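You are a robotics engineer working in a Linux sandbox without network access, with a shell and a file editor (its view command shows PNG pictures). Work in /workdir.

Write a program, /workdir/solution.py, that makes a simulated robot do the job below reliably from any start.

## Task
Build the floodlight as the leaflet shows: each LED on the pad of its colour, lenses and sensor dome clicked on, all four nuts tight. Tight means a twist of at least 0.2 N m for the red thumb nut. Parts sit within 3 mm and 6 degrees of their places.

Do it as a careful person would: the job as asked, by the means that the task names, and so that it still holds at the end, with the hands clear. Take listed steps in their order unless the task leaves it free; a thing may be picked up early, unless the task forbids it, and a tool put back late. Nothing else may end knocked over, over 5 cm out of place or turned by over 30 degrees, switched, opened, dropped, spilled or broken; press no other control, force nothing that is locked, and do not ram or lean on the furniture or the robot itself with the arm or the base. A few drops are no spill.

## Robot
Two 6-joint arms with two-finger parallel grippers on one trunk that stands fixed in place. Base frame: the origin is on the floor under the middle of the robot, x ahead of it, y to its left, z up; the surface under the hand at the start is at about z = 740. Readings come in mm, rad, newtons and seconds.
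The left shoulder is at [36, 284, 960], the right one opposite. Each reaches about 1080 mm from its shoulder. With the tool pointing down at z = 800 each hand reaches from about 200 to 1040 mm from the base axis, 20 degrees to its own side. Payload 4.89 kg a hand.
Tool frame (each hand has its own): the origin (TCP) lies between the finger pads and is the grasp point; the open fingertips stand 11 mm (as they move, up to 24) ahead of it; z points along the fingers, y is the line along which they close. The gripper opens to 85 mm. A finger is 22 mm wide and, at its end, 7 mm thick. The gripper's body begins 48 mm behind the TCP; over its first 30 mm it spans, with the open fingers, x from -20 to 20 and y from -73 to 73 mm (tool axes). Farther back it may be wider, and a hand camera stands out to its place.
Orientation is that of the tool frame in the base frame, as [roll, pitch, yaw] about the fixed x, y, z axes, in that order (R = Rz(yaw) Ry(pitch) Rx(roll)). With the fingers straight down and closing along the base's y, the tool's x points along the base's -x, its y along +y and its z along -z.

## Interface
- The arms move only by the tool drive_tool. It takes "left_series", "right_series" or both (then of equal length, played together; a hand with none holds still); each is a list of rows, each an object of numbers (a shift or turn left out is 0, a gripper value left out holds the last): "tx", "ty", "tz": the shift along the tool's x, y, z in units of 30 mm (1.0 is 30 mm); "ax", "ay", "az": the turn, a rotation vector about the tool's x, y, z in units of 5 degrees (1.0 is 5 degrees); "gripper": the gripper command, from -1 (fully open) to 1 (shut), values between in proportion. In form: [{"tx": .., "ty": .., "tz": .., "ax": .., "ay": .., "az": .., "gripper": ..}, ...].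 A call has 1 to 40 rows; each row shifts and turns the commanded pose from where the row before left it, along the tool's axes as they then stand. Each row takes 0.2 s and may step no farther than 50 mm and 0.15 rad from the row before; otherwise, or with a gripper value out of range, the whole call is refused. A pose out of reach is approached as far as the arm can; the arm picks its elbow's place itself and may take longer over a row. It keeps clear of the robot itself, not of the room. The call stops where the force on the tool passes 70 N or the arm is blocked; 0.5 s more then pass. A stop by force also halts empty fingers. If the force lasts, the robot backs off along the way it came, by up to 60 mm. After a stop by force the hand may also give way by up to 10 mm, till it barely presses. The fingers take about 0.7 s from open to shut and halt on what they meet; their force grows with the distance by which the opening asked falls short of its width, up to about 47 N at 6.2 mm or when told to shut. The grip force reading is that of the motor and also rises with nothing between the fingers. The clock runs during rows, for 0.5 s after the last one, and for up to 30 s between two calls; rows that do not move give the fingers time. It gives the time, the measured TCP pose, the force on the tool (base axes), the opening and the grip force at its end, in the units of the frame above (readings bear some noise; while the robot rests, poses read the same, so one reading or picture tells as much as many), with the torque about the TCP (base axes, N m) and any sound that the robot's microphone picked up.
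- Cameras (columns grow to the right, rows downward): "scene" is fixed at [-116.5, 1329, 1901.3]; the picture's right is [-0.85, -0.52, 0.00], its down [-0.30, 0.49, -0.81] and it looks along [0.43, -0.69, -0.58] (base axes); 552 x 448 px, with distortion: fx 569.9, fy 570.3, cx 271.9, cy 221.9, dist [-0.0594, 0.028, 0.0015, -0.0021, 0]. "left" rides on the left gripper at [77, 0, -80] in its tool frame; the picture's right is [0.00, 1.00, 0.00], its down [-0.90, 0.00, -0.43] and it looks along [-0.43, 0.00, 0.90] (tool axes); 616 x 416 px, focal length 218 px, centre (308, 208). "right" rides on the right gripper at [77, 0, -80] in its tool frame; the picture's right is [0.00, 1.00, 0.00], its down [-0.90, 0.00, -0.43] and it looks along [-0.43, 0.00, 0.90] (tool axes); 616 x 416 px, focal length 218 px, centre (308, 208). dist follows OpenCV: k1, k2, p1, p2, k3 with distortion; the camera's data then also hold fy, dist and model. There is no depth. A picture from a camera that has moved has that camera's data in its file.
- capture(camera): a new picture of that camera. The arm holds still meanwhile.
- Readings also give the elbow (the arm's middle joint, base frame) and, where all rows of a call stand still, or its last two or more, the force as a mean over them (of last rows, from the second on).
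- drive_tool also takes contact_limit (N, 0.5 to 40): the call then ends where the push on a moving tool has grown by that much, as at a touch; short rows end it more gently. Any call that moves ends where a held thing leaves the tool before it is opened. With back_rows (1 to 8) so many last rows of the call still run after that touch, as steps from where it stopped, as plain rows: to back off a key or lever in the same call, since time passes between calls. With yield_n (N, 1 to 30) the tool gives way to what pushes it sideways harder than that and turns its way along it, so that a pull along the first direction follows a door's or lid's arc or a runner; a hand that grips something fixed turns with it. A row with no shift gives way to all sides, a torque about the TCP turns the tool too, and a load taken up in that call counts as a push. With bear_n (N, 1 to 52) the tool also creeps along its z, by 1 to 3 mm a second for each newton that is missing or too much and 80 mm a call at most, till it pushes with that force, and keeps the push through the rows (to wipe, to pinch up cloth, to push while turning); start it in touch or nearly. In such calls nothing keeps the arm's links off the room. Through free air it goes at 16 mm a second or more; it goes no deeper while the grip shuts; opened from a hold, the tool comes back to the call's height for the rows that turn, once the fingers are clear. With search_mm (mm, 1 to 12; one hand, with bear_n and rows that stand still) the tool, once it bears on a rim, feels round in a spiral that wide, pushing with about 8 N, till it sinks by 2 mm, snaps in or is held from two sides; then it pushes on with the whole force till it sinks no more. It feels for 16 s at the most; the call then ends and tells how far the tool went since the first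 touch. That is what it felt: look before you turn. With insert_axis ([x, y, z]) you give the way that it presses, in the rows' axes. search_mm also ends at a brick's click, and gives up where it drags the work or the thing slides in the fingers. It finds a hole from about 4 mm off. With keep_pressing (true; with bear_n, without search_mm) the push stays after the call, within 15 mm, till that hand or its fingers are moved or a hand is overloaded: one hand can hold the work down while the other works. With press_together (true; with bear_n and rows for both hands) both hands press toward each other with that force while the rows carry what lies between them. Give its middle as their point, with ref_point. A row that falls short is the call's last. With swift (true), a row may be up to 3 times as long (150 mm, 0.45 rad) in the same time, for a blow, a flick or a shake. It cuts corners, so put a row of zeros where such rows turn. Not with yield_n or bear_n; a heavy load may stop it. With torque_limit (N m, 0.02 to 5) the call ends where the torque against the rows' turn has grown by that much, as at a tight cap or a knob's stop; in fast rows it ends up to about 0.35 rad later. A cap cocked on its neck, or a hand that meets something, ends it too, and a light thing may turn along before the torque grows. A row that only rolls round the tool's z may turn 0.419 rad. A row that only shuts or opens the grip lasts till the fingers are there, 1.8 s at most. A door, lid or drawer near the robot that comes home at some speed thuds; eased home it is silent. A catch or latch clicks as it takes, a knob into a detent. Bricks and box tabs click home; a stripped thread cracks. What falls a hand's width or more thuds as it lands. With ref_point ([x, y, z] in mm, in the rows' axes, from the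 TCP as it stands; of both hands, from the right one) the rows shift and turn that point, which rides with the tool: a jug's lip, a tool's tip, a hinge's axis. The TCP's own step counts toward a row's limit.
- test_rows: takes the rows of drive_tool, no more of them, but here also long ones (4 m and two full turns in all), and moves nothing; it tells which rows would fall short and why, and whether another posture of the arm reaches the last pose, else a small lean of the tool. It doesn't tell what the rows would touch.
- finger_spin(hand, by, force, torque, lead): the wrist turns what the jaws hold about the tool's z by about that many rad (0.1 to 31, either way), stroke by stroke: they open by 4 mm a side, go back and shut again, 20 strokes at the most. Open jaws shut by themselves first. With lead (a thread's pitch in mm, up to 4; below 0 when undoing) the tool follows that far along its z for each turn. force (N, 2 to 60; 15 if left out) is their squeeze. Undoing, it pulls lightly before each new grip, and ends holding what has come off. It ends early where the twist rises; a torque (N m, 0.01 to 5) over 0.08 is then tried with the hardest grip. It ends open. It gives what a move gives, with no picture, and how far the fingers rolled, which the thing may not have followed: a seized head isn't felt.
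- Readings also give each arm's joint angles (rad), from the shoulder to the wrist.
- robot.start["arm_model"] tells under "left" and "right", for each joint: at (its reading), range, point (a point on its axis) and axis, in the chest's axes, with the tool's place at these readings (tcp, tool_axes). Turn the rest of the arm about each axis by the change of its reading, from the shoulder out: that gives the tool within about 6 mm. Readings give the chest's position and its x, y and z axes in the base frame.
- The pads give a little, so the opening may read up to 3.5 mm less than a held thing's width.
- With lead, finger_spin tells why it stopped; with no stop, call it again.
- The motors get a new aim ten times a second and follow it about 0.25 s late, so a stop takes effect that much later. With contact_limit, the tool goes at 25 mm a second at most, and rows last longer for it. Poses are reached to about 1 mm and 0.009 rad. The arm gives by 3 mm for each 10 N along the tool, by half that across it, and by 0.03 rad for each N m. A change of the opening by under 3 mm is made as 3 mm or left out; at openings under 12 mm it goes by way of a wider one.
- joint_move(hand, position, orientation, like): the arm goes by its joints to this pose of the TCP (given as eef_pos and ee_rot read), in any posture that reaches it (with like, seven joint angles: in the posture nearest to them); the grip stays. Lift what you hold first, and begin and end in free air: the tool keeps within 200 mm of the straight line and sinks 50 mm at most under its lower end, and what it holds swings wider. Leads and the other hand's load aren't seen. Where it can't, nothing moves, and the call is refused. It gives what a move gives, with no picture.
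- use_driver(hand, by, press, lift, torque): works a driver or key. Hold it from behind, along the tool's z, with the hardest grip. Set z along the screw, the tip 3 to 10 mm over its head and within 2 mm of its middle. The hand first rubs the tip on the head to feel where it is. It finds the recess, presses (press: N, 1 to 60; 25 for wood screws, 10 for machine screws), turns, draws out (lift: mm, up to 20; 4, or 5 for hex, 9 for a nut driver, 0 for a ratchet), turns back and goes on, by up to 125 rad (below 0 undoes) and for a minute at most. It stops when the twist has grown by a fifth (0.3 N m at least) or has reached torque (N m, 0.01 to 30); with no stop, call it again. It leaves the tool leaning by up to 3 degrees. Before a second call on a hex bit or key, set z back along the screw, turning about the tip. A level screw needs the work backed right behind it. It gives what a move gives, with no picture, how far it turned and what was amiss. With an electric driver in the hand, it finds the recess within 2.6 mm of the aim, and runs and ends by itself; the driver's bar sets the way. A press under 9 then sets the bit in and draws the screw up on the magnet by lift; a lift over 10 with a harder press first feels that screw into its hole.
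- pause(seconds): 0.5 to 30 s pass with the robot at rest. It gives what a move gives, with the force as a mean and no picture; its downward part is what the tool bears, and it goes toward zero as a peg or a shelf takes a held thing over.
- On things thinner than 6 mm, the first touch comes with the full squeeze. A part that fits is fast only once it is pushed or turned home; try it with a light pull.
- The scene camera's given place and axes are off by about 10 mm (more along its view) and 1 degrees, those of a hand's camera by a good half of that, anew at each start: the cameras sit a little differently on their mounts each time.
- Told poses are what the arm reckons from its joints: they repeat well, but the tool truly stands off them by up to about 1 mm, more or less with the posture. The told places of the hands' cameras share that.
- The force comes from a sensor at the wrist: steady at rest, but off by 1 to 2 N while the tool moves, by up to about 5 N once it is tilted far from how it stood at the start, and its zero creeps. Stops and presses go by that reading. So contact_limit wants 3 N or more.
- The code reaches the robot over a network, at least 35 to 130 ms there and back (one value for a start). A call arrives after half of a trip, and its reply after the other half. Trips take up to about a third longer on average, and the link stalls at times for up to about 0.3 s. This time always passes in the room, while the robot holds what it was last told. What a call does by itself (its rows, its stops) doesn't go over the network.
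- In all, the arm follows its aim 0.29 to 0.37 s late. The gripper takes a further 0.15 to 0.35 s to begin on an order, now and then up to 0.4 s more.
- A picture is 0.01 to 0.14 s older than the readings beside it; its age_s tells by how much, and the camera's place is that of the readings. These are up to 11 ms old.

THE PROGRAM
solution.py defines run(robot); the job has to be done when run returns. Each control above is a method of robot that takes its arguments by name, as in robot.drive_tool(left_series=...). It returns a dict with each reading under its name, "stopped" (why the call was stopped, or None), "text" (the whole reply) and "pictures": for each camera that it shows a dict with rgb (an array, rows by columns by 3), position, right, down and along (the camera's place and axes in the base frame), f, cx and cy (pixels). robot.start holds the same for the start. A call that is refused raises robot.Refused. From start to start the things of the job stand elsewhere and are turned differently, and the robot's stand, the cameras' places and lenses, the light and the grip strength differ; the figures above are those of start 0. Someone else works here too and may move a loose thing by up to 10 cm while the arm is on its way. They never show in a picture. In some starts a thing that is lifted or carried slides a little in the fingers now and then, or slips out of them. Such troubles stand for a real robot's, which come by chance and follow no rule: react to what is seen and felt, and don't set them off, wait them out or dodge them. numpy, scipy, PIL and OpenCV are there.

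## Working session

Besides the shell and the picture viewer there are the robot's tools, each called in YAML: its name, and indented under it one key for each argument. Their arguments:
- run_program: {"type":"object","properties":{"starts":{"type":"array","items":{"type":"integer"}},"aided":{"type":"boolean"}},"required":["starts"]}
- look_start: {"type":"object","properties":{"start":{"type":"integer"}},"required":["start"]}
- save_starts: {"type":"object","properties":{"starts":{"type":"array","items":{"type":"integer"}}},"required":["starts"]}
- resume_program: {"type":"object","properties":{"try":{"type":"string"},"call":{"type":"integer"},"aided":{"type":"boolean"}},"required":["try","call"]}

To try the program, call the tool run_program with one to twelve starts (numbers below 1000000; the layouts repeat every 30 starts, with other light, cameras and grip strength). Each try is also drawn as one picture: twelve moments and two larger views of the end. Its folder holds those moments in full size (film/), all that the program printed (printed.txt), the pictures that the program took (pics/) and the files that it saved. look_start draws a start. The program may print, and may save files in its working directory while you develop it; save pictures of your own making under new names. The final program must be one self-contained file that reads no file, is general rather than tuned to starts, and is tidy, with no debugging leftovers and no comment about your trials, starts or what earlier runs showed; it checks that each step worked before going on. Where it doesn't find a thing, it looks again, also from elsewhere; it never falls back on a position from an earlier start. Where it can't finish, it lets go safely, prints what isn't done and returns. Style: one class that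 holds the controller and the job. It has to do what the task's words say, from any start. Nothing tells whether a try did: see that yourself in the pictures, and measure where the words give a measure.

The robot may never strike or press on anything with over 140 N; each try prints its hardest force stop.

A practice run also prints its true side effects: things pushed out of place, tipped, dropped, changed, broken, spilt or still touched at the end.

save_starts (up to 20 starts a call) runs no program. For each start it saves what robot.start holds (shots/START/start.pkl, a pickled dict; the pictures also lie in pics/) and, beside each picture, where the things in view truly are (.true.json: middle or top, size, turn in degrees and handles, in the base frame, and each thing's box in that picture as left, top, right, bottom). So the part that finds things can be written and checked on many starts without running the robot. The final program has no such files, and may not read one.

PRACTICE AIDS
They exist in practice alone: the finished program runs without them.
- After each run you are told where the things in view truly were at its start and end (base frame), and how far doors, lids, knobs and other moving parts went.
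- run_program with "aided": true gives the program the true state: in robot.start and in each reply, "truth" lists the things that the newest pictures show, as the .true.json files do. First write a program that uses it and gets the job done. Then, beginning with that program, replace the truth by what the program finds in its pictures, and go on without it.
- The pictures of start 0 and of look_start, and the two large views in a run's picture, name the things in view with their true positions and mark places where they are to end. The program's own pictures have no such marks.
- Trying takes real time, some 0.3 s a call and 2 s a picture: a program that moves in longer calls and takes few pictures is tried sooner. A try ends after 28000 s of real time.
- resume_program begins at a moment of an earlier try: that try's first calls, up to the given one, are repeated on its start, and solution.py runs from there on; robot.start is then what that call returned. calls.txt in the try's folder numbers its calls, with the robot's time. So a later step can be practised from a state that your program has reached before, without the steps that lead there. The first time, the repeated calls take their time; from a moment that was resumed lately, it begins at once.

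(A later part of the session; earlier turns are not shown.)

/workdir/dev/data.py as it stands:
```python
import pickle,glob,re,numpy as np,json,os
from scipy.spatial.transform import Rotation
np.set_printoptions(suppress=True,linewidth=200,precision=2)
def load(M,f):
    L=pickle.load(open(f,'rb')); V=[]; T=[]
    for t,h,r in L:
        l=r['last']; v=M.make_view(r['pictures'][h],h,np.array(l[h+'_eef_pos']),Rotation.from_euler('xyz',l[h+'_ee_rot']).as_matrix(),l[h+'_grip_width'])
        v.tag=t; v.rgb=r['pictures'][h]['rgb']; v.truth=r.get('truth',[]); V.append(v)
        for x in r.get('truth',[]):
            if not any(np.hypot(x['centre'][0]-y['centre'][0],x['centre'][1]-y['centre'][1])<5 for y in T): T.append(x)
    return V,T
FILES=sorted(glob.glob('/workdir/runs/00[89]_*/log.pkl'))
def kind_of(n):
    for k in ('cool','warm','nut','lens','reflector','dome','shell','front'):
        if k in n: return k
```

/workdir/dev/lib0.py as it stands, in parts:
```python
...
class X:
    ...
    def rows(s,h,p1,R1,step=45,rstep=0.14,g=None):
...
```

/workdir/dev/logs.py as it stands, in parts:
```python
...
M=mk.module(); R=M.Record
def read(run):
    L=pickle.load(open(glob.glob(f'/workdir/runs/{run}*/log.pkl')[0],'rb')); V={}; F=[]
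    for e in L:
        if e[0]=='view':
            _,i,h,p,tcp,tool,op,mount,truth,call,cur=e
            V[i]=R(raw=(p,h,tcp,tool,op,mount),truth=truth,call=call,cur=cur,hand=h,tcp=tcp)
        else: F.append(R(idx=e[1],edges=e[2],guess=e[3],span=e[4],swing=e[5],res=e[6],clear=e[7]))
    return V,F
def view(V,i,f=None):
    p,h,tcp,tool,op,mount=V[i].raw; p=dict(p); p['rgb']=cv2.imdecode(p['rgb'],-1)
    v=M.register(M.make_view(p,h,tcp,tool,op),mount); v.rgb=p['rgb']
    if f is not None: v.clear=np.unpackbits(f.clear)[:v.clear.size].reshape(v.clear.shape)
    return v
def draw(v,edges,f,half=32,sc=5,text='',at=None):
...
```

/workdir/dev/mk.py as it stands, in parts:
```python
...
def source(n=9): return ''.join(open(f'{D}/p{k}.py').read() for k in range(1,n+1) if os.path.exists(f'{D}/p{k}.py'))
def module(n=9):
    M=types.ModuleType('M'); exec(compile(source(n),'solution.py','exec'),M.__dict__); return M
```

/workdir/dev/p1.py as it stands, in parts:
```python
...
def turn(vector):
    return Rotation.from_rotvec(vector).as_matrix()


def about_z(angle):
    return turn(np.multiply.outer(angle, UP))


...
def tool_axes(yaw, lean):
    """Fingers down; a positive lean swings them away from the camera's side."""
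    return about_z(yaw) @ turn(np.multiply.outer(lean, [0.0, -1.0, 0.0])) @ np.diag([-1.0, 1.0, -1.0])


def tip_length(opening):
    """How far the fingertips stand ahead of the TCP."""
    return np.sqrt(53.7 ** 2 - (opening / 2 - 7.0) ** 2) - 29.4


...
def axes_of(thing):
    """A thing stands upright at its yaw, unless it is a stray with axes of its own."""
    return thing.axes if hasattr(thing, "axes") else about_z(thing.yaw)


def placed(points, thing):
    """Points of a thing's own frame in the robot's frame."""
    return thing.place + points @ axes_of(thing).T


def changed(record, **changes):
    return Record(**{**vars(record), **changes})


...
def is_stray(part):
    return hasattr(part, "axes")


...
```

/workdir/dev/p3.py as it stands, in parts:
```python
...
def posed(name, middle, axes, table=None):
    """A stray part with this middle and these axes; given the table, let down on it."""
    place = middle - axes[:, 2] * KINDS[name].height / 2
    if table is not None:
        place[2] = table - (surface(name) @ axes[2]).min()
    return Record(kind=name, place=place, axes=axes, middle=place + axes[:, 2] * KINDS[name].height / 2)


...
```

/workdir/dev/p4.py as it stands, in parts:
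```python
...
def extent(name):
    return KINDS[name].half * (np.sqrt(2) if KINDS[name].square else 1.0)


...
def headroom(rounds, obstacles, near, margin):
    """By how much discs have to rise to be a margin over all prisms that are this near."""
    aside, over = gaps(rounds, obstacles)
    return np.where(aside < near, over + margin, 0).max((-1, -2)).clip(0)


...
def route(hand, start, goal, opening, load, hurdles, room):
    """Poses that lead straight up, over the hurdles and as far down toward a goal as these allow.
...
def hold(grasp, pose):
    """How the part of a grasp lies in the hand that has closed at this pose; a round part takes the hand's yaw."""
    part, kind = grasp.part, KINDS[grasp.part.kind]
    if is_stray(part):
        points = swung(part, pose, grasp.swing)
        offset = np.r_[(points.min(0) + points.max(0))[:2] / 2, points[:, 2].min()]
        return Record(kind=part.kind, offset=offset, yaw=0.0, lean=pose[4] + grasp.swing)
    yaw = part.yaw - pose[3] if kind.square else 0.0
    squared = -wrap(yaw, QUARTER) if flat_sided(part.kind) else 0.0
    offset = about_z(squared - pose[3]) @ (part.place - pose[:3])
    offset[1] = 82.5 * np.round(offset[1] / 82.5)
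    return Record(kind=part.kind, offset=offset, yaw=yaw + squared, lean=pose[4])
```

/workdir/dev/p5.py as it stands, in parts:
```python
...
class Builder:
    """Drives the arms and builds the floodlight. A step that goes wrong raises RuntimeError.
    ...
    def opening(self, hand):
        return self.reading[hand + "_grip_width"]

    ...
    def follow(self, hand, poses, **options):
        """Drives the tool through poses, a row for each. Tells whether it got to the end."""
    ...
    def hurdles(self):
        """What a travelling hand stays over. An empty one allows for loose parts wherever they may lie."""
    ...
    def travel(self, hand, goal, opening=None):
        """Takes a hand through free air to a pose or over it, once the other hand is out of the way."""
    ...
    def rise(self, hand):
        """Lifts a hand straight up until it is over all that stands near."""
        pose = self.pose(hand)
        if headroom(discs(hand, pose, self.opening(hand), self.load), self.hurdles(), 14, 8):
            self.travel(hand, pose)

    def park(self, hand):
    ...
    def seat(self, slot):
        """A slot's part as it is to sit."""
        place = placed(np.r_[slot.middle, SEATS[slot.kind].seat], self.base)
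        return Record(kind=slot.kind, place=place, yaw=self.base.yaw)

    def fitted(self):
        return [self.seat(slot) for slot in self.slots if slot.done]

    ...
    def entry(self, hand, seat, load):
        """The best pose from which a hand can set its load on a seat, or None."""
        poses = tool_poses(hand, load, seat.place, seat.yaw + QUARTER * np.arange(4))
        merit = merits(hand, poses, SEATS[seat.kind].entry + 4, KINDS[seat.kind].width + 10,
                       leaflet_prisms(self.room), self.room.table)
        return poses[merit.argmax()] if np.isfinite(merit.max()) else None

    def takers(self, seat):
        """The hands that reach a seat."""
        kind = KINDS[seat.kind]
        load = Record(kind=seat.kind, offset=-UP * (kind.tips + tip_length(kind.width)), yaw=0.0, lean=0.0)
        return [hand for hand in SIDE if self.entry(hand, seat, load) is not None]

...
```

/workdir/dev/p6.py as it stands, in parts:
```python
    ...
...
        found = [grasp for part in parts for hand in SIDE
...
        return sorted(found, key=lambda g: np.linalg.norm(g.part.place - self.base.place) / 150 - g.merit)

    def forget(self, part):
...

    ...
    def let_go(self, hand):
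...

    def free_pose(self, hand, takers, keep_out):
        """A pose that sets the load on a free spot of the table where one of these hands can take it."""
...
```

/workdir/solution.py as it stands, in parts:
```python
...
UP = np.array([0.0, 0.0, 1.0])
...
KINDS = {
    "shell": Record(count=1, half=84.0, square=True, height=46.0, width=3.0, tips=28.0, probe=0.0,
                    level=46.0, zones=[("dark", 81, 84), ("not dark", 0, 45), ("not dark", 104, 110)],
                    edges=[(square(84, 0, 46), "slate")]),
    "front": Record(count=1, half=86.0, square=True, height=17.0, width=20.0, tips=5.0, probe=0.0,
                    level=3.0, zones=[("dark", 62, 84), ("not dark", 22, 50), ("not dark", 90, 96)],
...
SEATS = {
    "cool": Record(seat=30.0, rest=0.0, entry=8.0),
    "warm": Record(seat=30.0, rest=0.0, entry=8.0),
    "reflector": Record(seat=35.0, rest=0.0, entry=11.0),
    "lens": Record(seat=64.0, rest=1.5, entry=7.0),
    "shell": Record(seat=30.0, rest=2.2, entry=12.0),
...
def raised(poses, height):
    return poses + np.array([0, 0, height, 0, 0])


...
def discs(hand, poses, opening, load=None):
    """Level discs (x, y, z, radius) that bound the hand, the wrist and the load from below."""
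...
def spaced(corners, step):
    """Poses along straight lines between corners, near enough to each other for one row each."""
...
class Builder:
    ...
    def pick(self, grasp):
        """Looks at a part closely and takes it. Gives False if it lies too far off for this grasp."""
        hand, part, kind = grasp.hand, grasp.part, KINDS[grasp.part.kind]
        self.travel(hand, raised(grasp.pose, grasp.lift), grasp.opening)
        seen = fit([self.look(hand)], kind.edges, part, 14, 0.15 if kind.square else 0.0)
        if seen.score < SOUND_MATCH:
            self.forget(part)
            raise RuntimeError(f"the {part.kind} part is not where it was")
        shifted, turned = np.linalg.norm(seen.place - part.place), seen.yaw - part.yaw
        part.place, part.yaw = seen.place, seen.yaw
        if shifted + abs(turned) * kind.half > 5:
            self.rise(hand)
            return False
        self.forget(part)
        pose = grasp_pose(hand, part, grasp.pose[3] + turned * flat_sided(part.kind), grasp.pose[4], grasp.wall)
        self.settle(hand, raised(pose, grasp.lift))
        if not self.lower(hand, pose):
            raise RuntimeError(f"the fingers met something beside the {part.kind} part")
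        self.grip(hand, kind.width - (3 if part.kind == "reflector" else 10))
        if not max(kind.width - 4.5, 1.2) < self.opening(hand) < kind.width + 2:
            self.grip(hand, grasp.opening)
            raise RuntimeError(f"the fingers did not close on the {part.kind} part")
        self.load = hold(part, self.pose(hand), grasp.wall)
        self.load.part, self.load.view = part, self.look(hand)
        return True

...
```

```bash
        views, about = self.scan(hand), np.array([750, 0, self.room.table])
        guesses = [find_pads(register(view, np.zeros(6), 12), about, 300) for view in views]
        guess = max(filter(None, guesses), key=lambda found: found.score, default=None)
        if guess is None:
            raise RuntimeError("the base is not in sight")
        middle = np.array([min(guess.place[0] + 10, 770), guess.place[1], self.room.table, 0, 0])
        for offset in ROUND_THE_BASE:
            self.travel(hand, middle + offset)
            views.append(self.look(hand))
        base = calibrate(views, guess, self.room.table)
        if base is None:
            raise RuntimeError("the views of the base do not agree")
        if self.base is None:
            self.base = base
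            self.measure_table(hand)
            base = calibrate(views, base, self.room.table) or base
        self.base, self.mount[hand] = base, base.mount
        return [register(view, base.mount) for view in views]

    def measure_table(self, hand):
        """Takes the table's height from a touch on the base's plate, between its two near pads."""
        spot = placed(np.array([-PAD_PITCH - 30, 0, PLATE_TOP + tip_length(0)]), self.base)
        pose = unwound(hand, [*spot, self.base.yaw - SIDE[hand] * QUARTER, 0])
        self.travel(hand, pose, 0)
        height, _ = self.feel(hand, pose, 8)
        self.rise(hand)
        if abs(height) < 3:
            self.room.table += height

    def make_out_room(self, views):
        room = find_room(views, self.room.table)
        if room is None:
            views += self.scan("right") + self.scan("left")
            raise RuntimeError("the table and the leaflet cannot be made out")
        self.room = room

    def get_bearings(self):
        for hand in SIDE:
            self.attempt(self.park, hand)
        views = [view for hand in SIDE for view in self.attempt(self.calibrate_hand, hand)]
        self.slots = leaflet_slots(self.base.pads)
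        self.attempt(self.make_out_room, views)
        self.loose = find_parts(views, self.room, self.base, KINDS)

    # ------------------------------------------------------------ looking again

    def look_round(self, spot):
        """Close views of a spot from all sides."""
        hand = max(SIDE, key=lambda hand: SIDE[hand] * spot[1] + 60 * (hand == self.busy))
        views = []
        for yaw in posture(hand, np.r_[spot, 0, 0]).heading + np.linspace(-2.4, 2.4, 5):
            x, y, _ = spot - about_z(yaw) @ [60, 0, 0]
            self.travel(hand, [max(x, 330), y, self.room.table + 140, yaw, 0], 85)
            views.append(self.look(hand))
        return views

    def look_for(self, name, spot):
        """A part that is not on the list and lies near a spot, or None."""
        for _ in range(2):
            part = find_again(self.look_round(spot), name, spot, self.lookalikes(name), self.room, self.base)
            if part is None or np.linalg.norm((part.place - spot)[:2]) < 60:
                break
            spot = part.place
        return part

    def lookalikes(self, name):
        return lookalikes(name, self.loose + self.fitted(), self.room, self.base)

    def leads(self, name):
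        """Where a missing part may be: where it was last, then wherever a scan shows its looks."""
        if self.gone and self.gone.kind == name:
            yield self.gone.place
        views = [view for hand in sorted(SIDE, key=lambda hand: hand != self.busy) for view in self.scan(hand)]
        xs, ys = (np.arange(low + 10, high - 10, MAP_STEP) for low, high in (self.room.xs, self.room.ys))
        yield from blobs(as_evidence(masked(views, self.lookalikes(name)), name), name, xs, ys, self.room.table)

    def account(self):
        """Finds the parts that are missing from the list, and sets those that lie askew upright on the table."""
        for _ in range(TRIES):
            counts = Counter(slot.kind for slot in self.open_slots()) - Counter(part.kind for part in self.loose)
            strays = [part for part in self.loose if is_stray(part)]
            if counts:
                name = self.gone.kind if self.gone else next(iter(counts))
                part = next(filter(None, (self.look_for(name, spot) for spot in self.leads(name))), None)
                if part is None:
                    raise RuntimeError(f"a {name} part is not in sight")
                self.loose, self.gone = self.loose + [part], None
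            elif strays:
                self.shift_aside(strays[:1], SIDE)
            else:
                return
        raise RuntimeError("a part does not stay upright")

    def look_over(self, hand, slot):
        self.travel(hand, [*self.seat(slot).place[:2], self.room.table + LOOK_HEIGHT, self.base.yaw, 0], 0)
        return self.look(hand)

    def find_base(self, views, slot, span, least):
        """Finds the base anew by what lies on top while a slot is being filled. Tells whether it did."""
        layer = [edge for other in self.slots if other.step == slot.step or other.kind == "nut" and other.done
                 for edge in moved(fitted_edges(other.kind) if other.done else other.under, other.middle)]
        base = fit(views, layer, self.base, span, span / 200)
        if base.score > least:
            self.base.place[:2], self.base.yaw = base.place[:2], base.yaw
        return base.score > least

    def sight(self, hand, slot):
        """A slot's seat as a hand's camera shows it."""
        view = self.look_over(hand, slot)
        if not self.find_base([view], slot, 14, SOUND_MATCH):
            if not self.find_base(self.look_round(self.base.place)[::2], slot, 110, 0.6):
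                raise RuntimeError("the base is not where it was")
            view = self.look_over(hand, slot)
        seat = self.seat(slot)
        under = fit([view], slot.under, Record(place=np.r_[seat.place[:2], self.room.table], yaw=seat.yaw), 1.5)
        if under.score > SOUND_MATCH and np.linalg.norm((under.place - seat.place)[:2]) < 2.5:
            seat.place[:2] = under.place[:2]
        return seat
EOF
cat > p6.py <<'EOF'

    # ------------------------------------------------------------ taking and moving parts

    def grasps_of(self, parts, leans, *but):
        """The ways of either hand to take one of these parts, the best first; some others may be thought away."""
        found = [grasp for part in parts for hand in SIDE
                 for grasp in grasps(hand, part, leans, self.obstacles(part, *but), self.room.table)]
        return sorted(found, key=lambda g: np.linalg.norm(g.part.place - self.base.place) / 150 - g.merit)

    def forget(self, part):
        self.loose, self.gone = [other for other in self.loose if other is not part], part

    def take_aim(self, grasp):
        """Looks at an upright part closely. Gives the grasp's pose for it as it stands, or None if it has moved."""
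        part, kind = grasp.part, KINDS[grasp.part.kind]
        seen = fit([self.look(grasp.hand)], kind.edges, part, 14, 0.15 if kind.square else 0.0)
        if seen.score < SOUND_MATCH:
            if part.confirmed:
                return grasp.pose
            self.forget(part)
            raise RuntimeError(f"the {part.kind} part is not where it was")
        shifted, turned = np.linalg.norm(seen.place - part.place), seen.yaw - part.yaw
        along = turned * flat_sided(part.kind)
        pose = np.r_[seen.place + about_z(along) @ (grasp.pose[:3] - part.place), grasp.pose[3:] + [along, 0]]
        part.place, part.yaw = seen.place, seen.yaw
        return pose if shifted + abs(turned) * kind.half < 5 else None

    def pick(self, grasp):
        """Takes a part. Gives False if it stands too far off for this grasp."""
        hand, part, kind = grasp.hand, grasp.part, KINDS[grasp.part.kind]
        self.travel(hand, grasp.pose, grasp.opening)
        free = self.lower(hand, raised(grasp.pose, grasp.lift))
        pose = grasp.pose if is_stray(part) or not free else self.take_aim(grasp)
        if pose is None:
            return False
        self.forget(part)
        if free:
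            self.settle(hand, raised(pose, grasp.lift))
        if not (free and self.lower(hand, pose) or self.pose(hand)[2] < pose[2] + 2):
            raise RuntimeError(f"the fingers met something on the way to the {part.kind} part")
        asked = max(kind.width - (3 if part.kind == "reflector" else 10), 0)
        least = max(kind.width - 4.5, asked + 1.2)
        self.grip(hand, asked)
        if not least < self.opening(hand) < kind.width + 2:
            self.grip(hand, grasp.opening)
            raise RuntimeError(f"the fingers did not close on the {part.kind} part")
        self.load = changed(hold(grasp, self.pose(hand)), part=part, least=least, view=self.look(hand))
        self.gone, self.fast = None, False
        if grasp.swing:
            self.travel(hand, raised(pose, 35))
            self.travel(hand, self.pose(hand) + [0, 0, 0, 0, grasp.swing])
        return True

    def held(self, hand):
        """The load as it now stands."""
        pose, load = self.pose(hand), self.load
        return Record(kind=load.kind, place=pose[:3] + about_z(pose[3]) @ load.offset, yaw=pose[3] + load.yaw)

    def let_go(self, hand):
        self.gone, self.load = self.held(hand), None
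        self.grip(hand, KINDS[self.gone.kind].width + 8)

    def free_pose(self, hand, takers, keep_out):
        """A pose that sets the load on a free spot of the table where one of these hands can take it."""
        kind, radius, table = KINDS[self.load.kind], extent(self.load.kind), self.room.table
        obstacles = self.obstacles() + keep_out
        spots = box(np.arange(max(380, self.room.xs[0] + radius + 30), 900, 15), np.arange(-405, 420, 15), [table])
        room = clearance(np.c_[spots, np.full(len(spots), radius)][:, None], obstacles)
        upright = np.c_[spots + UP * 100, np.zeros((len(spots), 2))]
        handy = np.any([(posture(taker, upright).excess < -25) & (SIDE[taker] * spots[:, 1] > radius - CROSSING)
                        for taker in takers], axis=0)
        wanted = 80 if is_stray(self.load.part) else 35
        cost = np.linalg.norm(spots - self.pose(hand)[:3], axis=1) - 12 * np.minimum(room, wanted)
        for index in np.argsort(cost):
            if handy[index] and room[index] > 5:
                poses = tool_poses(hand, self.load, spots[index], np.radians(np.arange(0, 360, 15)))
                merit = merits(hand, poses, 40, kind.width + 10, obstacles, table)
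                if np.isfinite(merit.max()):
                    return poses[merit.argmax()]
        raise RuntimeError(f"there is no room to put the {self.load.kind} part down")

    def put_down(self, hand, takers, keep_out=()):
        """Sets the load on the table. It goes back on the list if it is known to stand upright there."""
        pose, upright = self.free_pose(hand, takers, list(keep_out)), not is_stray(self.load.part)
        self.travel(hand, pose)
        height, idle = self.feel(hand, pose, 8)
        self.ease(hand, idle)
        self.let_go(hand)
        if upright and abs(height) < 2.5:
            self.gone.place[2] = self.room.table
            self.loose, self.gone = self.loose + [changed(self.gone, confirmed=False)], None
        self.rise(hand)

    def shift_aside(self, parts, takers, keep_out=()):
        """Moves one of these parts to a free spot or, if all are hemmed in, a neighbour that is in the way."""
        def apart(other):
            return np.linalg.norm((other.place - part.place)[:2]) - extent(other.kind)

        part, ways = parts[0], self.grasps_of(parts, LEANS)
        if not ways:
            (x, y, _), reach = part.place, KINDS[part.kind].half + 100
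            near = sorted((other for other in self.loose if other is not part and apart(other) < reach),
                          key=lambda other: (not self.grasps_of([part], LEANS, other), apart(other)))
            ways = next(filter(None, (self.grasps_of([other], LEANS) for other in near)), None)
            takers = SIDE
            keep_out = [*keep_out, *block(self.room.table + 1, (x - reach, x + reach), (y - reach, y + reach))]
        if not ways:
            self.forget(part)
            raise RuntimeError(f"no hand can take the {part.kind} part")
        if self.pick(ways[0]):
            self.put_down(ways[0].hand, takers, keep_out)

    def clear_surroundings(self):
        """Moves away the nuts and the dome where the floodlight, once it has grown, would keep the hands from them."""
        self.account()
        tower = self.obstacles(*self.loose) + prisms(self.base, [square(PLATE_HALF + 3, 0, STUD_TOP)])
        for part in [part for part in self.loose if part.kind in ("nut", "dome")]:
            if not any(grasps(hand, part, [0.0], tower, self.room.table) for hand in SIDE):
                if self.grasps_of([part], LEANS):
                    self.shift_aside([part], SIDE)
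                    self.account()

    def pull_base(self):
        """Draws the base toward the robot by its lip until a hand reaches each stud with some reach to spare."""
        def shortfall():
            seats = [self.seat(slot) for slot in self.slots if slot.kind == "nut"]
            return next((way for way in range(-10, 150, 2) if all(
                self.takers(changed(seat, place=seat.place - [way, 0, 0])) for seat in seats)), 150) + 10

        for _ in range(2 * TRIES):
            self.account()
            way, (x, y, _) = shortfall(), self.base.place
            if way <= 6:
                return
            track = block(self.room.table + 1, (x - PLATE_HALF - way - 8, x), (y - PLATE_HALF - 5, y + PLATE_HALF + 5))
            in_way = [part for part in self.loose if clearance(outline_discs(part), track) < 0]
            if in_way:
                self.shift_aside(in_way[:1], SIDE, track)
                continue
            hand = "left" if y > 0 else "right"
            hook = placed(np.array([10 - LIP_INSIDE, 0, PLATE_TOP + 1.5 + tip_length(0)]), self.base)
            pose = unwound(hand, [*hook, self.base.yaw - SIDE[hand] * QUARTER, 0])
            self.travel(hand, pose, 0)
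            if self.lower(hand, raised(pose, 10)):
                self.settle(hand, raised(pose, 10))
                self.lower(hand, pose)
                self.follow(hand, spaced([pose, pose - [way + 4, 0, 0, 0, 0]], 4)[1:], contact_limit=25)
                self.base.place[0] += self.pose(hand)[0] - pose[0] + 4
                self.follow(hand, [self.pose(hand) + [3, 0, 0, 0, 0]])
            self.sight(hand, self.slots[0])
        raise RuntimeError("the base stays out of reach")

    # ------------------------------------------------------------ fitting parts

    def bring(self, slot):
        """Takes a part upright with a hand that reaches a slot's seat with it, and sets it there."""
        for _ in range(TRIES):
            self.account()
            seat, parts = self.seat(slot), [part for part in self.loose if part.kind == slot.kind]
            takers = self.takers(seat)
            grasp = next((g for g in self.grasps_of(parts, [0.0]) if (g.hand in takers or slot.kind == "shell")
                          and self.entry(g.hand, seat, hold(g, g.pose)) is not None), None)
            if grasp is None:
                self.shift_aside(parts, takers)
                continue
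            seat = self.sight(grasp.hand, slot)
            if self.pick(grasp):
                return self.set_in(grasp.hand, seat)
        raise RuntimeError(f"no {slot.kind} part could be taken")

    def set_in(self, hand, seat):
        """Lets the load down on its seat, feels for the way in if it rests too high, and lets go."""
        name, fits = seat.kind, SEATS[seat.kind]
        pose = self.entry(hand, seat, self.load)
        if pose is None:
            raise RuntimeError(f"the {hand} hand does not reach the seat of the {name} part")
        self.travel(hand, raised(pose, fits.entry))
        view = self.look(hand)
        inside = fits.loose + min(SLIDE_PER_PIXEL * drift(self.load.view, view, self.load.part), 3)
        if name == "shell":
            held, along = self.held(hand), about_z(pose[3])[:, 0]
            seen = fit([view], KINDS[name].edges, held, 7)
            if seen.score > SOUND_MATCH:
                pose[:3] -= along * ((seen.place - held.place) @ along)
        height, idle = self.feel(hand, pose, fits.entry)
        for options in ({}, {"search_mm": 3}):
            if inside < height < fits.entry:
                self.press(hand, idle, [10], **options)
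                height = self.pose(hand)[2] - pose[2]
        if not (-3 < height < inside + 1.5 or self.fast):
            raise RuntimeError(f"the {name} part does not go into its seat")
        if name in CLICKING:
            self.press(hand, idle, (15, 25, 35))
        self.ease(hand, idle)
        if name == "nut":
            self.gone, self.load = self.held(hand), None
            self.screw_down(hand, pose)
        else:
            self.let_go(hand)

    def screw_down(self, hand, seated):
        """Spins a nut down its stud until the twist has risen to the torque."""
        for _ in range(TRIES):
            self.note(self.robot.finger_spin(hand=hand, by=31, lead=THREAD_PITCH, torque=NUT_TORQUE))
            self.aim[hand], self.fast = self.frame(hand), self.stopped_by("torque")
            if self.reading["stopped"] or self.pose(hand)[2] < seated[2] - 2:
                return

    def probe(self, part):
        """Feels with the fingertips by how much a part's top is too high. Gives that and the idle force."""
        kind, felt = KINDS[part.kind], []
        for aside in (82.5 * SIDE[self.busy], -82.5 * SIDE[self.busy]) if part.kind == "shell" else (0.0,):
            spot = changed(part, place=placed(np.array([0, aside, 0]), part))
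            hand = min(self.takers(spot) or SIDE, key=lambda hand: hand != self.busy)
            pose = np.r_[spot.place + UP * (kind.height + tip_length(kind.probe)), self.base.yaw, 0]
            self.travel(hand, pose, kind.probe)
            felt.append(self.feel(hand, pose, 4))
        return max(felt, key=lambda touch: abs(touch[0]))

    def fasten(self, hand, part, height, idle):
        """With the fingertips on a part that is in its seat: presses it home, or takes a nut anew and tightens it."""
        if part.kind in CLICKING:
            return self.press(hand, idle, (20, 30, 40, 47, 52))
        kind = KINDS[part.kind]
        seated = np.r_[part.place + UP * (kind.tips + tip_length(kind.width)), self.base.yaw, 0]
        self.travel(hand, seated, kind.width + 10)
        if self.lower(hand, raised(seated, max(height, 0))):
            self.screw_down(hand, seated)

    def check(self, slot):
        """Looks at a part that has been set in, feels its height and makes it fast. Tells whether it is home."""
        name, view = slot.kind, self.look_over(self.busy, slot)
        self.find_base([view], slot, 14, SOUND_MATCH)
        part = seat = self.seat(slot)
        seen = fit([view], seated_edges(name), seat, 10, 0.1 if KINDS[name].square else 0.0)
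        if seen.score > SOUND_MATCH:
            part = changed(seen, kind=name)
        elif not self.fast:
            return False
        height, idle = self.probe(part)
        centred = np.linalg.norm(part.place - seat.place) < 1.5 + 0.6 * height * (name == "nut")
        inside = -2.5 < height < (SEATS[name].loose + 0.8 if centred else HOME)
        if inside and (name == "nut" and height > HOME + 1 or name in (*CLICKING, "nut") and not self.fast):
            self.fasten(self.busy, part if name in CLICKING else seat, height, idle)
            height, _ = self.probe(part)
        self.rise(self.busy)
        home = -2.5 < height < HOME + self.fast and (self.fast or name != "nut")
        if inside and name == "nut" and not home:
            raise RuntimeError("the nut is on its stud, but not tight")
        return home

    def fill(self, slot):
        """Fits a slot's part; one that has left the hand close to the seat may be there already."""
        gone = self.gone
        if not (gone and gone.kind == slot.kind and np.linalg.norm((gone.place - self.seat(slot).place)[:2]) < 40):
            self.bring(slot)
        if not self.check(slot):
            self.account()
            raise RuntimeError(f"the {slot.kind} part did not sit right")
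        slot.done, self.gone = True, None

    # ------------------------------------------------------------ the job

    def make_safe(self):
        """Puts down what is held and lifts the hand clear."""
        if self.load:
            self.put_down(self.busy, [self.busy])
        if self.busy:
            self.rise(self.busy)

    def attempt(self, action, *arguments):
        """Does a step, and does it again if it goes wrong."""
        for _ in range(TRIES):
            try:
                self.make_safe()
                return action(*arguments)
            except (RuntimeError, self.robot.Refused) as trouble:
                print(f"Trying again: {trouble}.")
        raise RuntimeError("the step failed each time")

    def build(self):
        self.get_bearings()
        self.attempt(self.pull_base)
        for _, slots in groupby(self.slots, key=lambda slot: slot.step):
            self.attempt(self.clear_surroundings)
            for slot in sorted(slots, key=lambda slot: (len(self.takers(self.seat(slot))), -slot.middle[0])):
                self.attempt(self.fill, slot)

    def withdraw(self):
        """Lets down whatever is still held right where it is, and takes the hand out of the way."""
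        if self.load:
            self.lower(self.busy, raised(self.pose(self.busy), -150))
            self.let_go(self.busy)
        if self.busy:
            self.park(self.busy)

    def run(self):
        try:
            self.build()
            print("The floodlight is built.")
        except RuntimeError as trouble:
            missing = ", ".join(slot.kind for slot in self.open_slots()) or "all parts"
            print(f"Stopped: {trouble}. Not fitted: {missing}.")
        for action in (self.make_safe, self.withdraw):
            try:
                action()
            except (RuntimeError, self.robot.Refused) as trouble:
                print(f"Trouble while taking the hands clear: {trouble}.")


def run(robot):
    Builder(robot).run()
EOF
python - <<'EOF'
import re
s=open('p1.py').read()
s=s.replace("from types import SimpleNamespace as Record\n","from collections import Counter\nfrom itertools import groupby\nfrom types import SimpleNamespace as Record\n")
s=s.replace('''CLICKING, LARGE = ("lens", "dome"), ("shell", "front")
''','''HOME = 1.6  # the most by which a fitted part's top is felt too high
CLICKING, LARGE = ("lens", "dome"), ("shell", "front")
''')
a=s.index("def leaflet_steps"); b=s.index("def bodies(part)")
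s=s[:a]+'''def leaflet_slots(pads):
    """The places of the parts, step by step as in the leaflet; 'under' is what an empty one looks like."""
    stacks, studs, middle = CORNERS * PAD_PITCH, CORNERS * STUD_PITCH, np.zeros((1, 2))
    stud = [(ring(3, 80, STUD_TOP - 0.5), "light")]
    steps = [(pads, stacks, [[(square(PAD_HALF, PLATE_TOP), colour)] for colour in pads]),
             (["reflector"] * 4, stacks, [fitted_edges(colour) for colour in pads]),
             (["lens"] * 4, stacks, [fitted_edges("reflector")] * 4),
             (["shell"], middle, [sum((moved(fitted_edges("lens"), m) for m in stacks), [])]),
             (["front"], middle, [sum((moved(stud, m) for m in studs), [])]),
             (["nut"] * 4, studs, [stud] * 4),
             (["dome"], middle, [[(ring(9.8, 90.5, 92.7), "light")]])]
    return [Record(step=step, kind=name, middle=place, under=under, done=False)
            for step, columns in enumerate(steps) for name, place, under in zip(*columns)]


'''+s[b:]
open('p1.py','w').write(s)
s=open('p3.py').read()
s=s.replace("found.append(changed(part, kind=name))","found.append(changed(part, kind=name, confirmed=False))")
s+='''

def lookalikes(name, parts, room, base):
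    """Convex bodies of the known things that might be taken for a kind of part."""
    looks = KINDS[name].looks
    pieces = [placed(body, part) for part in parts if looks in (KINDS[part.kind].looks, "shiny") for body in bodies(part)]
    pieces += [middle + square(PAD_HALF, 0) for middle, colour in zip(pad_middles(base), base.pads) if colour == looks]
    return pieces + [leaflet_body(room.leaflet, room.table)]


def find_again(views, name, near, known, room, base):
    """A part that lies in any way near a place and is none of the known bodies, or None."""
    kind, views = KINDS[name], masked(views, known)
    evidence = as_evidence(views, name)
    xs, ys = (np.arange(c - 170, c + 170, MAP_STEP) for c in near[:2])
    spots = list(blobs(evidence, name, xs, ys, room.table))
    spots += [part.place + UP * kind.height / 2 for part in find_parts(views, room, base, [name])]
    part = find_stray(evidence, name, spots, room.table) if spots else None
    if part is None or part.share < 0.3:
        return None
    if part.tilt != 0:
        return part
    guess = Record(place=part.place, yaw=np.arctan2(part.axes[1, 0], part.axes[0, 0]))
    return changed(fit(views, kind.edges, guess, 4, 0.1 if kind.square else 0.0), kind=name, confirmed=True)
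'''
open('p3.py','w').write(s)
EOF
python -c "import mk; M=mk.module(); print('ok')"; python -m pyflakes --version 2>&1 | head -1
```

```text
ok
python3.13: No module named pyflakes
```

```bash
cd /workdir/dev && python - <<'EOF'
s=open('p6.py').read()
s=s.replace('''        self.travel(hand, grasp.pose, grasp.opening)
        free =''','''        self.travel(hand, raised(grasp.pose, grasp.lift), grasp.opening)
        free =''')
s=s.replace('''        if grasp.swing:
            self.travel(hand, raised(pose, 35))
            self.travel(hand, self.pose(hand) + [0, 0, 0, 0, grasp.swing])
        return True
''','''        if is_stray(part):
            self.turn_up(hand, grasp.swing)
        return True

    def turn_up(self, hand, swing):
        """Lifts a stray part gently, since it may be caught on something, and swings it toward upright."""
        pose = self.pose(hand)
        if not self.follow(hand, spaced([pose, raised(pose, 20)], 5)[1:], contact_limit=10):
            self.let_go(hand)
            raise RuntimeError(f"the {self.gone.kind} part is caught on something")
        if swing:
            self.travel(hand, raised(pose, 35))
            self.travel(hand, self.pose(hand) + [0, 0, 0, 0, swing])
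''')
s=s.replace('''        centred = np.linalg.norm(part.place - seat.place) < 1.5 + 0.6 * height * (name == "nut")
''','''        ray = view.place - part.place - UP * KINDS[name].height
        centred = np.linalg.norm((part.place + ray * height / ray[2] - seat.place)[:2]) < 1.5
''')
open('p6.py','w').write(s)
s=open('p5.py').read()
s=s.replace('''        pose = self.pose(hand)
        if headroom(discs(hand, pose, self.opening(hand), self.load), self.hurdles(), 14, 8):
            self.travel(hand, pose)
''','''        pose, hurdles = self.pose(hand), self.hurdles()
        height = max(headroom(discs(hand, pose, opening, self.load), hurdles, 14, 6) for opening in (0, 85))
        if height:
            self.travel(hand, raised(pose, height + 4))
''')
open('p5.py','w').write(s)
EOF
cat > devwrap.py <<'EOF'


# ======== development wrapper
import pickle, time, traceback
np.set_printoptions(suppress=True, precision=2, linewidth=200)
INJECT = @INJECT@
LOG, OUT, CUR = [], [], [None]
def say(*a):
    OUT.append(' '.join(str(x) for x in a))
def _r(x):
    return np.round(np.asarray(x, float), 2).tolist()
def _copy(r):
    return None if r is None else Record(**{k: (v.copy() if isinstance(v, np.ndarray) else v) for k, v in vars(r).items()})
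_fit = fit
def fit(views, edges, guess, span, swing=0.0):
    r = _fit(views, edges, guess, span, swing)
    if len(views) == 1:
        say('   fit', getattr(views[0], 'idx', -1), 'n', len(edges), 'at', _r(r.place), 'd', _r((r.place - guess.place)[:2]), 'dyaw %.2f sc %.2f' % (np.degrees(r.yaw - guess.yaw), r.score))
        LOG.append(('fit', getattr(views[0], 'idx', -1), edges, Record(place=guess.place.copy(), yaw=guess.yaw), span, swing, _copy(r), CUR[0]))
    return r
_drift = drift
def drift(a, b, part):
    d = _drift(a, b, part); say('   drift', a.idx, b.idx, d); return d
_again = find_again
def find_again(views, name, near, *rest):
    t0 = time.process_time(); r = _again(views, name, near, *rest); b = B[0]
    LOG.append(('again', [v.idx for v in views], name, near.copy(), [_copy(p) for p in b.loose], b.fitted(), _copy(b.room), _copy(b.base), _copy(r)))
    T = [t for t in b.robot.truth.values() if name in t['name'] and not any(np.hypot(*(p.place[:2] - t['centre'][:2])) < 6 and p.kind == name for p in b.loose + b.fitted())]
    say('   again', views[0].idx, name, 'near', _r(near), '->', r and (_r(getattr(r, 'middle', r.place)), 'tilt %.0f' % np.degrees(np.arccos(np.clip(axes_of(r)[2, 2], -1, 1))), 'stray' if is_stray(r) else 'upright', round(float(getattr(r, 'share', r.score)), 2)),
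        'TRUE', [(t['centre'], t.get('tilt')) for t in T], '%.0fs' % (time.process_time() - t0))
    return r
B = [None]
class Spy:
    def __init__(s, r):
        s.r = r; s.start = r.start; s.Refused = r.Refused; s.n = 0; s.pic = None; s.truth = {}; s.due = None
        s.rng = np.random.default_rng(int(r.start['pictures']['left']['rgb'].sum()) if 'left' in r.start.get('pictures', {}) else 1)
        s.kinds = INJECT[s.rng.integers(len(INJECT))] if INJECT else {}
        s.kinds = dict(s.kinds)
    def arm(s, kind):
        s.due = None
        if s.kinds.get(kind, 0) > 0 and s.rng.random() < 0.6:
            s.due = int(s.rng.integers(2, 24)); s.kind = kind
    def raw(s, name, **kw):
        s.n += 1; r = getattr(s.r, name)(**kw)
        if name == 'capture':
            s.pic = r; s.truth.update({t['name']: t for t in r.get('truth') or []})
        else:
            h = kw.get('hand') or ('left' if 'left_series' in kw else 'right'); rows = kw.get(h + '_series', [])
            say(' ', s.n, '%.0fs' % r['time_s'], h[0], name[:6], len(rows), {k: v for k, v in kw.items() if not k.endswith('series') and k != 'hand'} or '', r[h + '_eef_pos'], 'F', r[h + '_force'], 'w', r[h + '_grip_width'], (r['stopped'] or '')[:70], r.get('heard') or '', r.get('fingers rolled') or '')
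        return r
    def __getattr__(s, name):
        return lambda **kw: s.raw(name, **kw)
    def drive_tool(s, **kw):
        key = 'left_series' if 'left_series' in kw else 'right_series'; rows = kw[key]; load = B[0].load
        if s.due is not None and load and 'tx' in rows[0]:
            if s.due < len(rows):
                w = KINDS[load.kind].width; rows = [dict(r) for r in rows[:s.due + 3]]; rows[s.due]['gripper'] = 1 - 2 * (w + 8) / 85
                s.due = None; s.kinds[s.kind] -= 1; say('   INJECT', load.kind)
                s.raw('drive_tool', **{**kw, key: rows})
                return {**s.raw('pause', seconds=0.5), 'stopped': 'injected: the held thing left the tool'}
            s.due -= len(rows)
        return s.raw('drive_tool', **kw)
class Dev(Builder):
    def look(s, hand):
        v = Builder.look(s, hand); v.idx = sum(e[0] == 'view' for e in LOG); r = s.robot.pic
        p = dict(r['pictures'][hand]); p['rgb'] = cv2.imencode('.png', p['rgb'])[1]
        LOG.append(('view', v.idx, hand, p, v.tcp, v.tool, v.opening, s.mount[hand], r.get('truth'), s.robot.n, CUR[0]))
        say('   view', v.idx, 'call', s.robot.n); return v
def _trace(name):
    f = getattr(Builder, name)
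    def g(s, *a):
        show = [(x.kind, _r(getattr(x, 'middle', getattr(x, 'place', 0)))) if hasattr(x, 'kind') else (x.hand, x.part.kind, _r(x.pose), x.opening, round(float(x.merit), 1), _r(x.swing)) if hasattr(x, 'merit') else _r(x) if isinstance(x, np.ndarray) else x if isinstance(x, (str, int, float)) else '.' for x in a]
        old = CUR[0]; CUR[0] = name; say('>', name, *show)
        try: r = f(s, *a)
        except RuntimeError as e:
            if not hasattr(e, 'told'): e.told = 1; say('!', name, e)
            raise
        finally: CUR[0] = old
        if name == 'feel': say('< feel %.2f' % r[0], 'miss', _r((s.pose(a[0]) - a[1])[[0, 1, 3]]))
        if name == 'get_bearings': say('< parts', len(s.loose), 'table', s.room.table, 'base', _r(s.base.place), [(p.kind, _r(p.place[:2])) for p in s.loose])
        if name == 'check': say('< check', r)
        if name == 'pick' and r:
            say('< load', _r(s.load.offset), round(s.load.yaw, 3))
            if is_stray(a[0].part): s.robot.due = None
            else: s.robot.arm(s.load.kind)
        return r
    setattr(Dev, name, g)
for _n in 'fill pick put_down shift_aside set_in check feel get_bearings pull_base calibrate_hand screw_down sight look_for fasten'.split(): _trace(_n)
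_print = print
def print(*a):
    say('PRINT', *a)
    if not str(a[0]).startswith('Trying'): _print(*a)
def run(robot):
    t0 = time.time(); b = B[0] = Dev(Spy(robot))
    try: b.run()
    except Exception: print(traceback.format_exc()[-900:])
    finally:
        print('calls', b.robot.n, 'sim %.0f s' % b.reading['time_s'], 'real %.0f s' % (time.time() - t0), 'retries', sum(l.startswith('PRINT Trying') for l in OUT))
        open('trace.txt', 'w').write('\n'.join(OUT) + '\n')
        for k in range(0, len(LOG), 70): pickle.dump(LOG[k:k + 70], open('log%02d.pkl' % (k // 70), 'wb'))
EOF
cat > build.py <<'EOF'
import sys,mk
P={'led':{'cool':2,'warm':2},'ref':{'reflector':4},'lens':{'lens':4},'large':{'shell':2,'front':2,'dome':2},'nut':{'nut':4,'dome':2}}
inj=[{k:n for p in a.split('+') for k,n in P[p].items()} for a in sys.argv[1:] if a!='final']
open('/workdir/solution.py','w').write(mk.source()+('' if 'final' in sys.argv else open(mk.D+'/devwrap.py').read().replace('@INJECT@',repr(inj))))
EOF
python - <<'EOF'
s=open('/workdir/dev/logs.py').read()
s=s.replace("""    L=pickle.load(open(glob.glob(f'/workdir/runs/{run}*/log.pkl')[0],'rb')); V={}; F=[]
""","""    L=[e for f in sorted(glob.glob(f'/workdir/runs/{run}/log*.pkl')) for e in pickle.load(open(f,'rb'))]; V={}; F=[]; A.clear()
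""").replace("""        else: F.append(R(idx=e[1],edges=e[2],guess=e[3],span=e[4],swing=e[5],res=e[6],clear=e[7]))""",
"""        elif e[0]=='again': A.append(R(idxs=e[1],name=e[2],near=e[3],loose=e[4],fitted=e[5],room=e[6],base=e[7],res=e[8]))
        else: F.append(R(idx=e[1],edges=e[2],guess=e[3],span=e[4],swing=e[5],res=e[6],cur=e[7]))""").replace("def read(run):","A=[]\ndef read(run):")
s=s.replace("    if f is not None: v.clear=np.unpackbits(f.clear)[:v.clear.size].reshape(v.clear.shape)\n","")
open('/workdir/dev/logs.py','w').write(s)
EOF
python - <<'EOF'
import pickle
L=pickle.load(open('/workdir/dev/LAY.pkl','rb')); print(type(L), len(L)); k=list(L)[0] if isinstance(L,dict) else 0; print(k, str(L[k])[:900])
import sys; sys.path.insert(0,'/workdir/dev')
from logs import *
V,F=read('020_start82'); print([t['name'] for t in V[3].truth]); print(V[3].truth[0])
EOF
```

```text
<class 'dict'> 30
0 [{'name': 'warm flood led', 'centre': [532.0, -12.0, 746.0], 'size': [36.0, 36.0, 12.0], 'yaw': 114.0, 'tilt': 0, 'foot_top_z': [740.0, 752.0], 'box': [306, 244, 317, 254]}, {'name': 'flood reflector', 'centre': [831.0, 483.0, 756.0], 'size': [50.0, 50.0, 32.0], 'yaw': 98.0, 'tilt': 0, 'foot_top_z': [740.0, 772.0], 'box': [134, 294, 151, 310]}, {'name': 'cool flood led', 'centre': [637.0, 283.0, 746.0], 'size': [36.0, 36.0, 12.0], 'yaw': -105.0, 'tilt': 0, 'foot_top_z': [740.0, 752.0], 'box': [227, 283, 244, 296]}, {'name': 'flood reflector', 'centre': [743.0, 453.0, 756.0], 'size': [50.0, 50.0, 32.0], 'yaw': 120.0, 'tilt': 0, 'foot_top_z': [740.0, 772.0], 'box': [163, 298, 181, 315]}, {'name': 'warm flood led', 'centre': [422.0, -175.0, 746.0], 'size': [36.0, 36.0, 12.0], 'yaw': -83.0, 'tilt': 0, 'foot_top_z': [740.0, 752.0], 'box': [355, 230, 369, 240]}, {'name': 'flood reflector',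 'ce
['warm flood led', 'flood reflector', 'cool flood led', 'flood reflector', 'warm flood led', 'flood reflector', 'cool flood led', 'flood reflector', 'floodlight shell', 'floodlight front', 'flood lens', 'red thumb nut', 'flood lens', 'red thumb nut', 'flood lens', 'red thumb nut']
{'name': 'warm flood led', 'centre': [937.0, 46.0, 746.0], 'size': [36.0, 36.0, 12.0], 'yaw': -131.0, 'tilt': 0, 'foot_top_z': [740.0, 752.0]}
```

```bash
cd /workdir/dev && python - <<'EOF'
s=open('devwrap.py').read()
s=s.replace("s.truth = {}","s.truth = []").replace("s.truth.update({t['name']: t for t in r.get('truth') or []})","s.truth = s.truth[-4:] + [r.get('truth') or []]")
s=s.replace("for t in b.robot.truth.values() if name","for t in {str(t['centre']): t for ts in b.robot.truth for t in ts}.values() if name")
open('devwrap.py','w').write(s)
EOF
cat > t_plan.py <<'EOF'
import pickle,time,numpy as np,mk,collections,sys
from data import kind_of
M=mk.module(); R=M.Record
LAY=pickle.load(open('LAY.pkl','rb'))
print(sorted({t['name'] for l in LAY.values() for t in l}))
def builder(k):
    b=M.Builder.__new__(M.Builder); T=LAY[k]
    bt=[t for t in T if kind_of(t['name']) is None and 'base' in t['name'] or 'sink' in t['name']]
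    c=bt[0]['centre']; b.base=R(place=np.array([c[0],c[1],740.]),yaw=0.0,pads=['cool','warm','cool','warm'])
    b.room=R(table=740.,xs=(c[0]-400,c[0]+400),ys=(c[1]-605,c[1]+605),leaflet=R(x=c[0]+205,ys=(c[1]-210,c[1]+210)))
    b.slots=M.leaflet_slots(b.base.pads); b.load=b.gone=b.busy=None
    b.loose=[R(kind=kind_of(t['name']),place=np.array([*t['centre'][:2],740.]),yaw=np.radians(t['yaw']),confirmed=False) for t in T if kind_of(t['name'])]
    return b
if __name__=='__main__':
  for k in map(int,sys.argv[1:]):
    b=builder(k); out=[]; t0=time.time()
    for slot in b.slots:
        seat=b.seat(slot); parts=[p for p in b.loose if p.kind==slot.kind]; takers=b.takers(seat)
        if not parts: continue
        g=next((g for g in b.grasps_of(parts,[0.0]) if (g.hand in takers or slot.kind=='shell') and b.entry(g.hand,seat,M.hold(g,g.pose)) is not None),None)
        if g is None:
            t1=time.time(); w=b.grasps_of(parts,M.LEANS); out.append('%s:SHIFT %s %.1fs'%(slot.kind[:3],w and '%.2f/%.0f'%(w[0].pose[4],w[0].merit),time.time()-t1)); part=w[0].part if w else parts[0]; b.forget(part)
        else:
            b.forget(g.part); b.load=M.hold(g,g.pose); pose=b.entry(g.hand,seat,b.load)
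            P=M.route(g.hand,g.pose,M.raised(pose,M.SEATS[slot.kind].entry),M.KINDS[slot.kind].width,b.load,b.hurdles(),b.room)
            h=P[:,2]+b.load.offset[2]-740
            out.append('%s:m%.0f n%d h%.0f/%.0f e%.0f'%(slot.kind[:3],g.merit,len(P),np.median(h),h.max(),P[-1,2]-pose[2]))
        b.load=b.gone=None; slot.done=True
    print(k,b.base.place[:2],'%.0fs'%(time.time()-t0),' '.join(out))
EOF
python t_plan.py 0 17 2>&1 | tail -8
```

```text
['cool flood led', 'flood lens', 'flood reflector', 'floodlight front', 'floodlight shell', 'red thumb nut', 'warm flood led']
Traceback (most recent call last):
  File "/workdir/dev/t_plan.py", line 16, in <module>
    b=builder(k); out=[]; t0=time.time()
  File "/workdir/dev/t_plan.py", line 9, in builder
    c=bt[0]['centre']; b.base=R(place=np.array([c[0],c[1],740.]),yaw=0.0,pads=['cool','warm','cool','warm'])
      ~~^^^
IndexError: list index out of range
```

```bash
cd /workdir/dev && python - <<'EOF'
s=open('t_plan.py').read()
s=s.replace("print(sorted({t['name'] for l in LAY.values() for t in l}))\n","BASES={3:(820,15),4:(700,15),5:(810,-35),6:(800,-85),8:(750,-85),12:(650,15),15:(650,15),17:(800,-35),22:(800,15),25:(800,-35),29:(800,15),0:(700,15),23:(810,-35)}\n")
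s=s.replace("    bt=[t for t in T if kind_of(t['name']) is None and 'base' in t['name'] or 'sink' in t['name']]\n    c=bt[0]['centre'];","    c=BASES[k];")
open('t_plan.py','w').write(s)
EOF
python t_plan.py 0 17 6 2>&1 | tail -8
cat > t_plan2.py <<'EOF'
from t_plan import *
b=builder(0); rng=np.random.default_rng(1)
for name,tilt in [('nut',180),('nut',90),('reflector',61.6),('reflector',180),('lens',180),('lens',90),('cool',180),('cool',90),('cool',20),('dome',90),('dome',180),('shell',15),('front',15)]:
    b=builder(0); b.loose=[p for p in b.loose if np.hypot(*(p.place[:2]-(520,150)))>(100 if name not in M.LARGE else 190)+M.extent(p.kind)]
    part=M.posed(name,np.array([520,150,760.]),M.about_z(rng.uniform(0,6))@M.turn([0,np.radians(tilt),0]),740.); b.loose.append(part)
    t0=time.time(); w=b.grasps_of([part],M.LEANS); g=w[0]; t1=time.time()-t0
    b.forget(part); b.gone=None; b.load=M.changed(M.hold(g,g.pose),part=part); b.pose=lambda h:g.pose
    p=b.free_pose(g.hand,M.SIDE,[])
    ax=M.tool_axes(*g.pose[3:]); loc=(M.placed(M.UP*M.KINDS[name].waist,part)-g.pose[:3])@ax; tl=M.tip_length(M.KINDS[name].width)
    lc=lambda q:q[2]-tl*np.cos(q[4])-11*abs(np.sin(q[4]))-740
    print(name,tilt,g.hand,g.pose.round(2),'swing %.2f merit %.1f edge %.1f depth %.1f'%(g.swing,g.merit,loc[0],tl-loc[2]),'corner %.1f %.1f'%(lc(g.pose),lc(p)),p.round(1),'%.1fs %.1fs'%(t1,time.time()-t0-t1))
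EOF
python t_plan2.py
```

```text
0 [700.  15.] 1s coo:m12 n11 h81/102 e30 war:m12 n13 h60/102 e30 coo:m12 n13 h45/60 e30 war:m11 n20 h26/90 e30 ref:m12 n11 h52/74 e17 ref:m12 n19 h34/52 e17 ref:m12 n19 h24/52 e17 ref:m12 n23 h24/102 e17 len:m12 n18 h15/102 e13 len:m12 n19 h15/77 e13 len:m12 n18 h51/85 e13 len:m12 n19 h41/85 e13 she:m12 n13 h102/102 e72 fro:m12 n18 h102/102 e26 nut:m12 n17 h15/102 e22 nut:m12 n25 h50/102 e22
17 [800. -35.] 2s coo:m12 n13 h45/78 e30 war:m12 n11 h45/60 e30 coo:m12 n23 h15/90 e30 war:SHIFT 0.15/6 0.1s ref:m12 n13 h62/74 e17 ref:m12 n18 h38/52 e17 ref:m12 n18 h25/52 e17 ref:m12 n19 h25/102 e17 len:m12 n14 h50/102 e13 len:m12 n19 h15/77 e13 len:SHIFT 0.30/7 0.5s she:m12 n16 h88/102 e72 fro:m12 n14 h102/102 e26 nut:m12 n18 h15/102 e22 nut:m12 n21 h15/102 e22 nut:SHIFT -0.30/-1 0.4s
6 [800. -85.] 2s coo:m12 n9 h60/60 e30 war:m12 n15 h30/60 e30 coo:m12 n13 h60/60 e30 war:m12 n15 h60/102 e30 ref:m12 n13 h45/62 e17 ref:m12 n16 h48/52 e17 ref:m12 n18 h24/52 e17 ref:m12 n24 h54/102 e17 len:m12 n11 h77/102 e13 len:m12 n16 h50/102 e13 len:SHIFT 0.15/8 0.4s she:m12 n16 h102/102 e72 fro:m12 n13 h102/102 e26 nut:m12 n17 h15/102 e22 nut:m12 n17 h28/102 e22 nut:SHIFT 0.00/12 0.4s
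nut 180 left [514.15 151.57 766.71  -0.26   0.6 ] swing -1.57 merit -34.9 edge 7.5 depth 2.2 corner 0.7 -4.1 [534.7 150.  758.5   0.   -1. ] 1.0s 0.0s
nut 90 right [529.56 138.89 769.85   2.23   0.45] swing -1.57 merit -2.0 edge -3.5 depth 3.0 corner 3.5 3.2 [515.  158.7 763.5   2.6  -1.1] 0.2s 0.0s
reflector 61.6 left [527.13 158.37 781.86  -2.23   0.  ] swing -1.07 merit 9.5 edge 0.0 depth 3.0 corner 20.7 17.9 [530.5 154.1 777.7   0.3  -1.1] 0.2s 0.0s
reflector 180 right [519.19 148.61 764.74   1.05   0.45] swing -1.57 merit -30.2 edge 7.8 depth 1.4 corner 0.9 7.4 [510.6 157.6 766.6   2.1  -1.1] 0.8s 0.0s
lens 180 left [518.44 150.42 764.74  -0.26   0.45] swing -1.57 merit -28.9 edge 7.6 depth 1.8 corner 0.9 7.5 [531.7 159.6 766.6   0.5  -1.1] 1.1s 0.0s
lens 90 left [507.37 157.43 778.04  -0.52   0.6 ] swing -1.57 merit 2.2 edge -3.5 depth 3.0 corner 14.3 0.8 [513.  150.  761.9   0.   -1. ] 0.2s 0.0s
cool 180 right [514.56 148.59 766.52   0.25   0.45] swing -1.57 merit -27.6 edge 3.9 depth 2.2 corner 0.9 3.6 [497.2 160.3 763.6   2.6  -1.1] 0.1s 0.0s
cool 90 left [506.73 160.88 770.69  -0.69   0.6 ] swing -1.57 merit 2.9 edge -7.0 depth 3.0 corner 5.4 1.0 [512.7 150.  763.2  -0.   -1. ] 0.0s 0.0s
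cool 20 left [516.54 149.46 771.96   0.16   0.  ] swing -0.35 merit 10.5 edge -3.5 depth 3.0 corner 8.8 0.6 [518.5 149.1 766.1  -0.3  -0.3] 0.1s 0.0s
dome 90 right [532.38 151.46 768.13   3.27   0.6 ] swing -1.57 merit 0.6 edge -7.0 depth 3.0 corner 2.4 2.5 [520.7 159.3 765.    2.4  -1. ] 0.2s 0.0s
dome 180 right [512.86 144.52 775.64   0.65   0.45] swing -1.57 merit -24.9 edge 0.0 depth 3.0 corner 9.5 3.8 [494.5 161.8 764.    2.6  -1.1] 0.8s 0.0s
shell 15 left [510.49 231.98 813.67   0.09   0.  ] swing -0.26 merit 11.8 edge 0.0 depth 3.0 corner 49.7 26.3 [454.2 307.5 792.3   0.   -0.3] 0.1s 0.0s
front 15 left [519.85 150.36 793.13  -1.18   0.  ] swing -0.26 merit 11.2 edge 0.0 depth 3.0 corner 28.9 4.6 [456.9 223.5 770.8  -0.3  -0.3] 0.8s 0.0s
```

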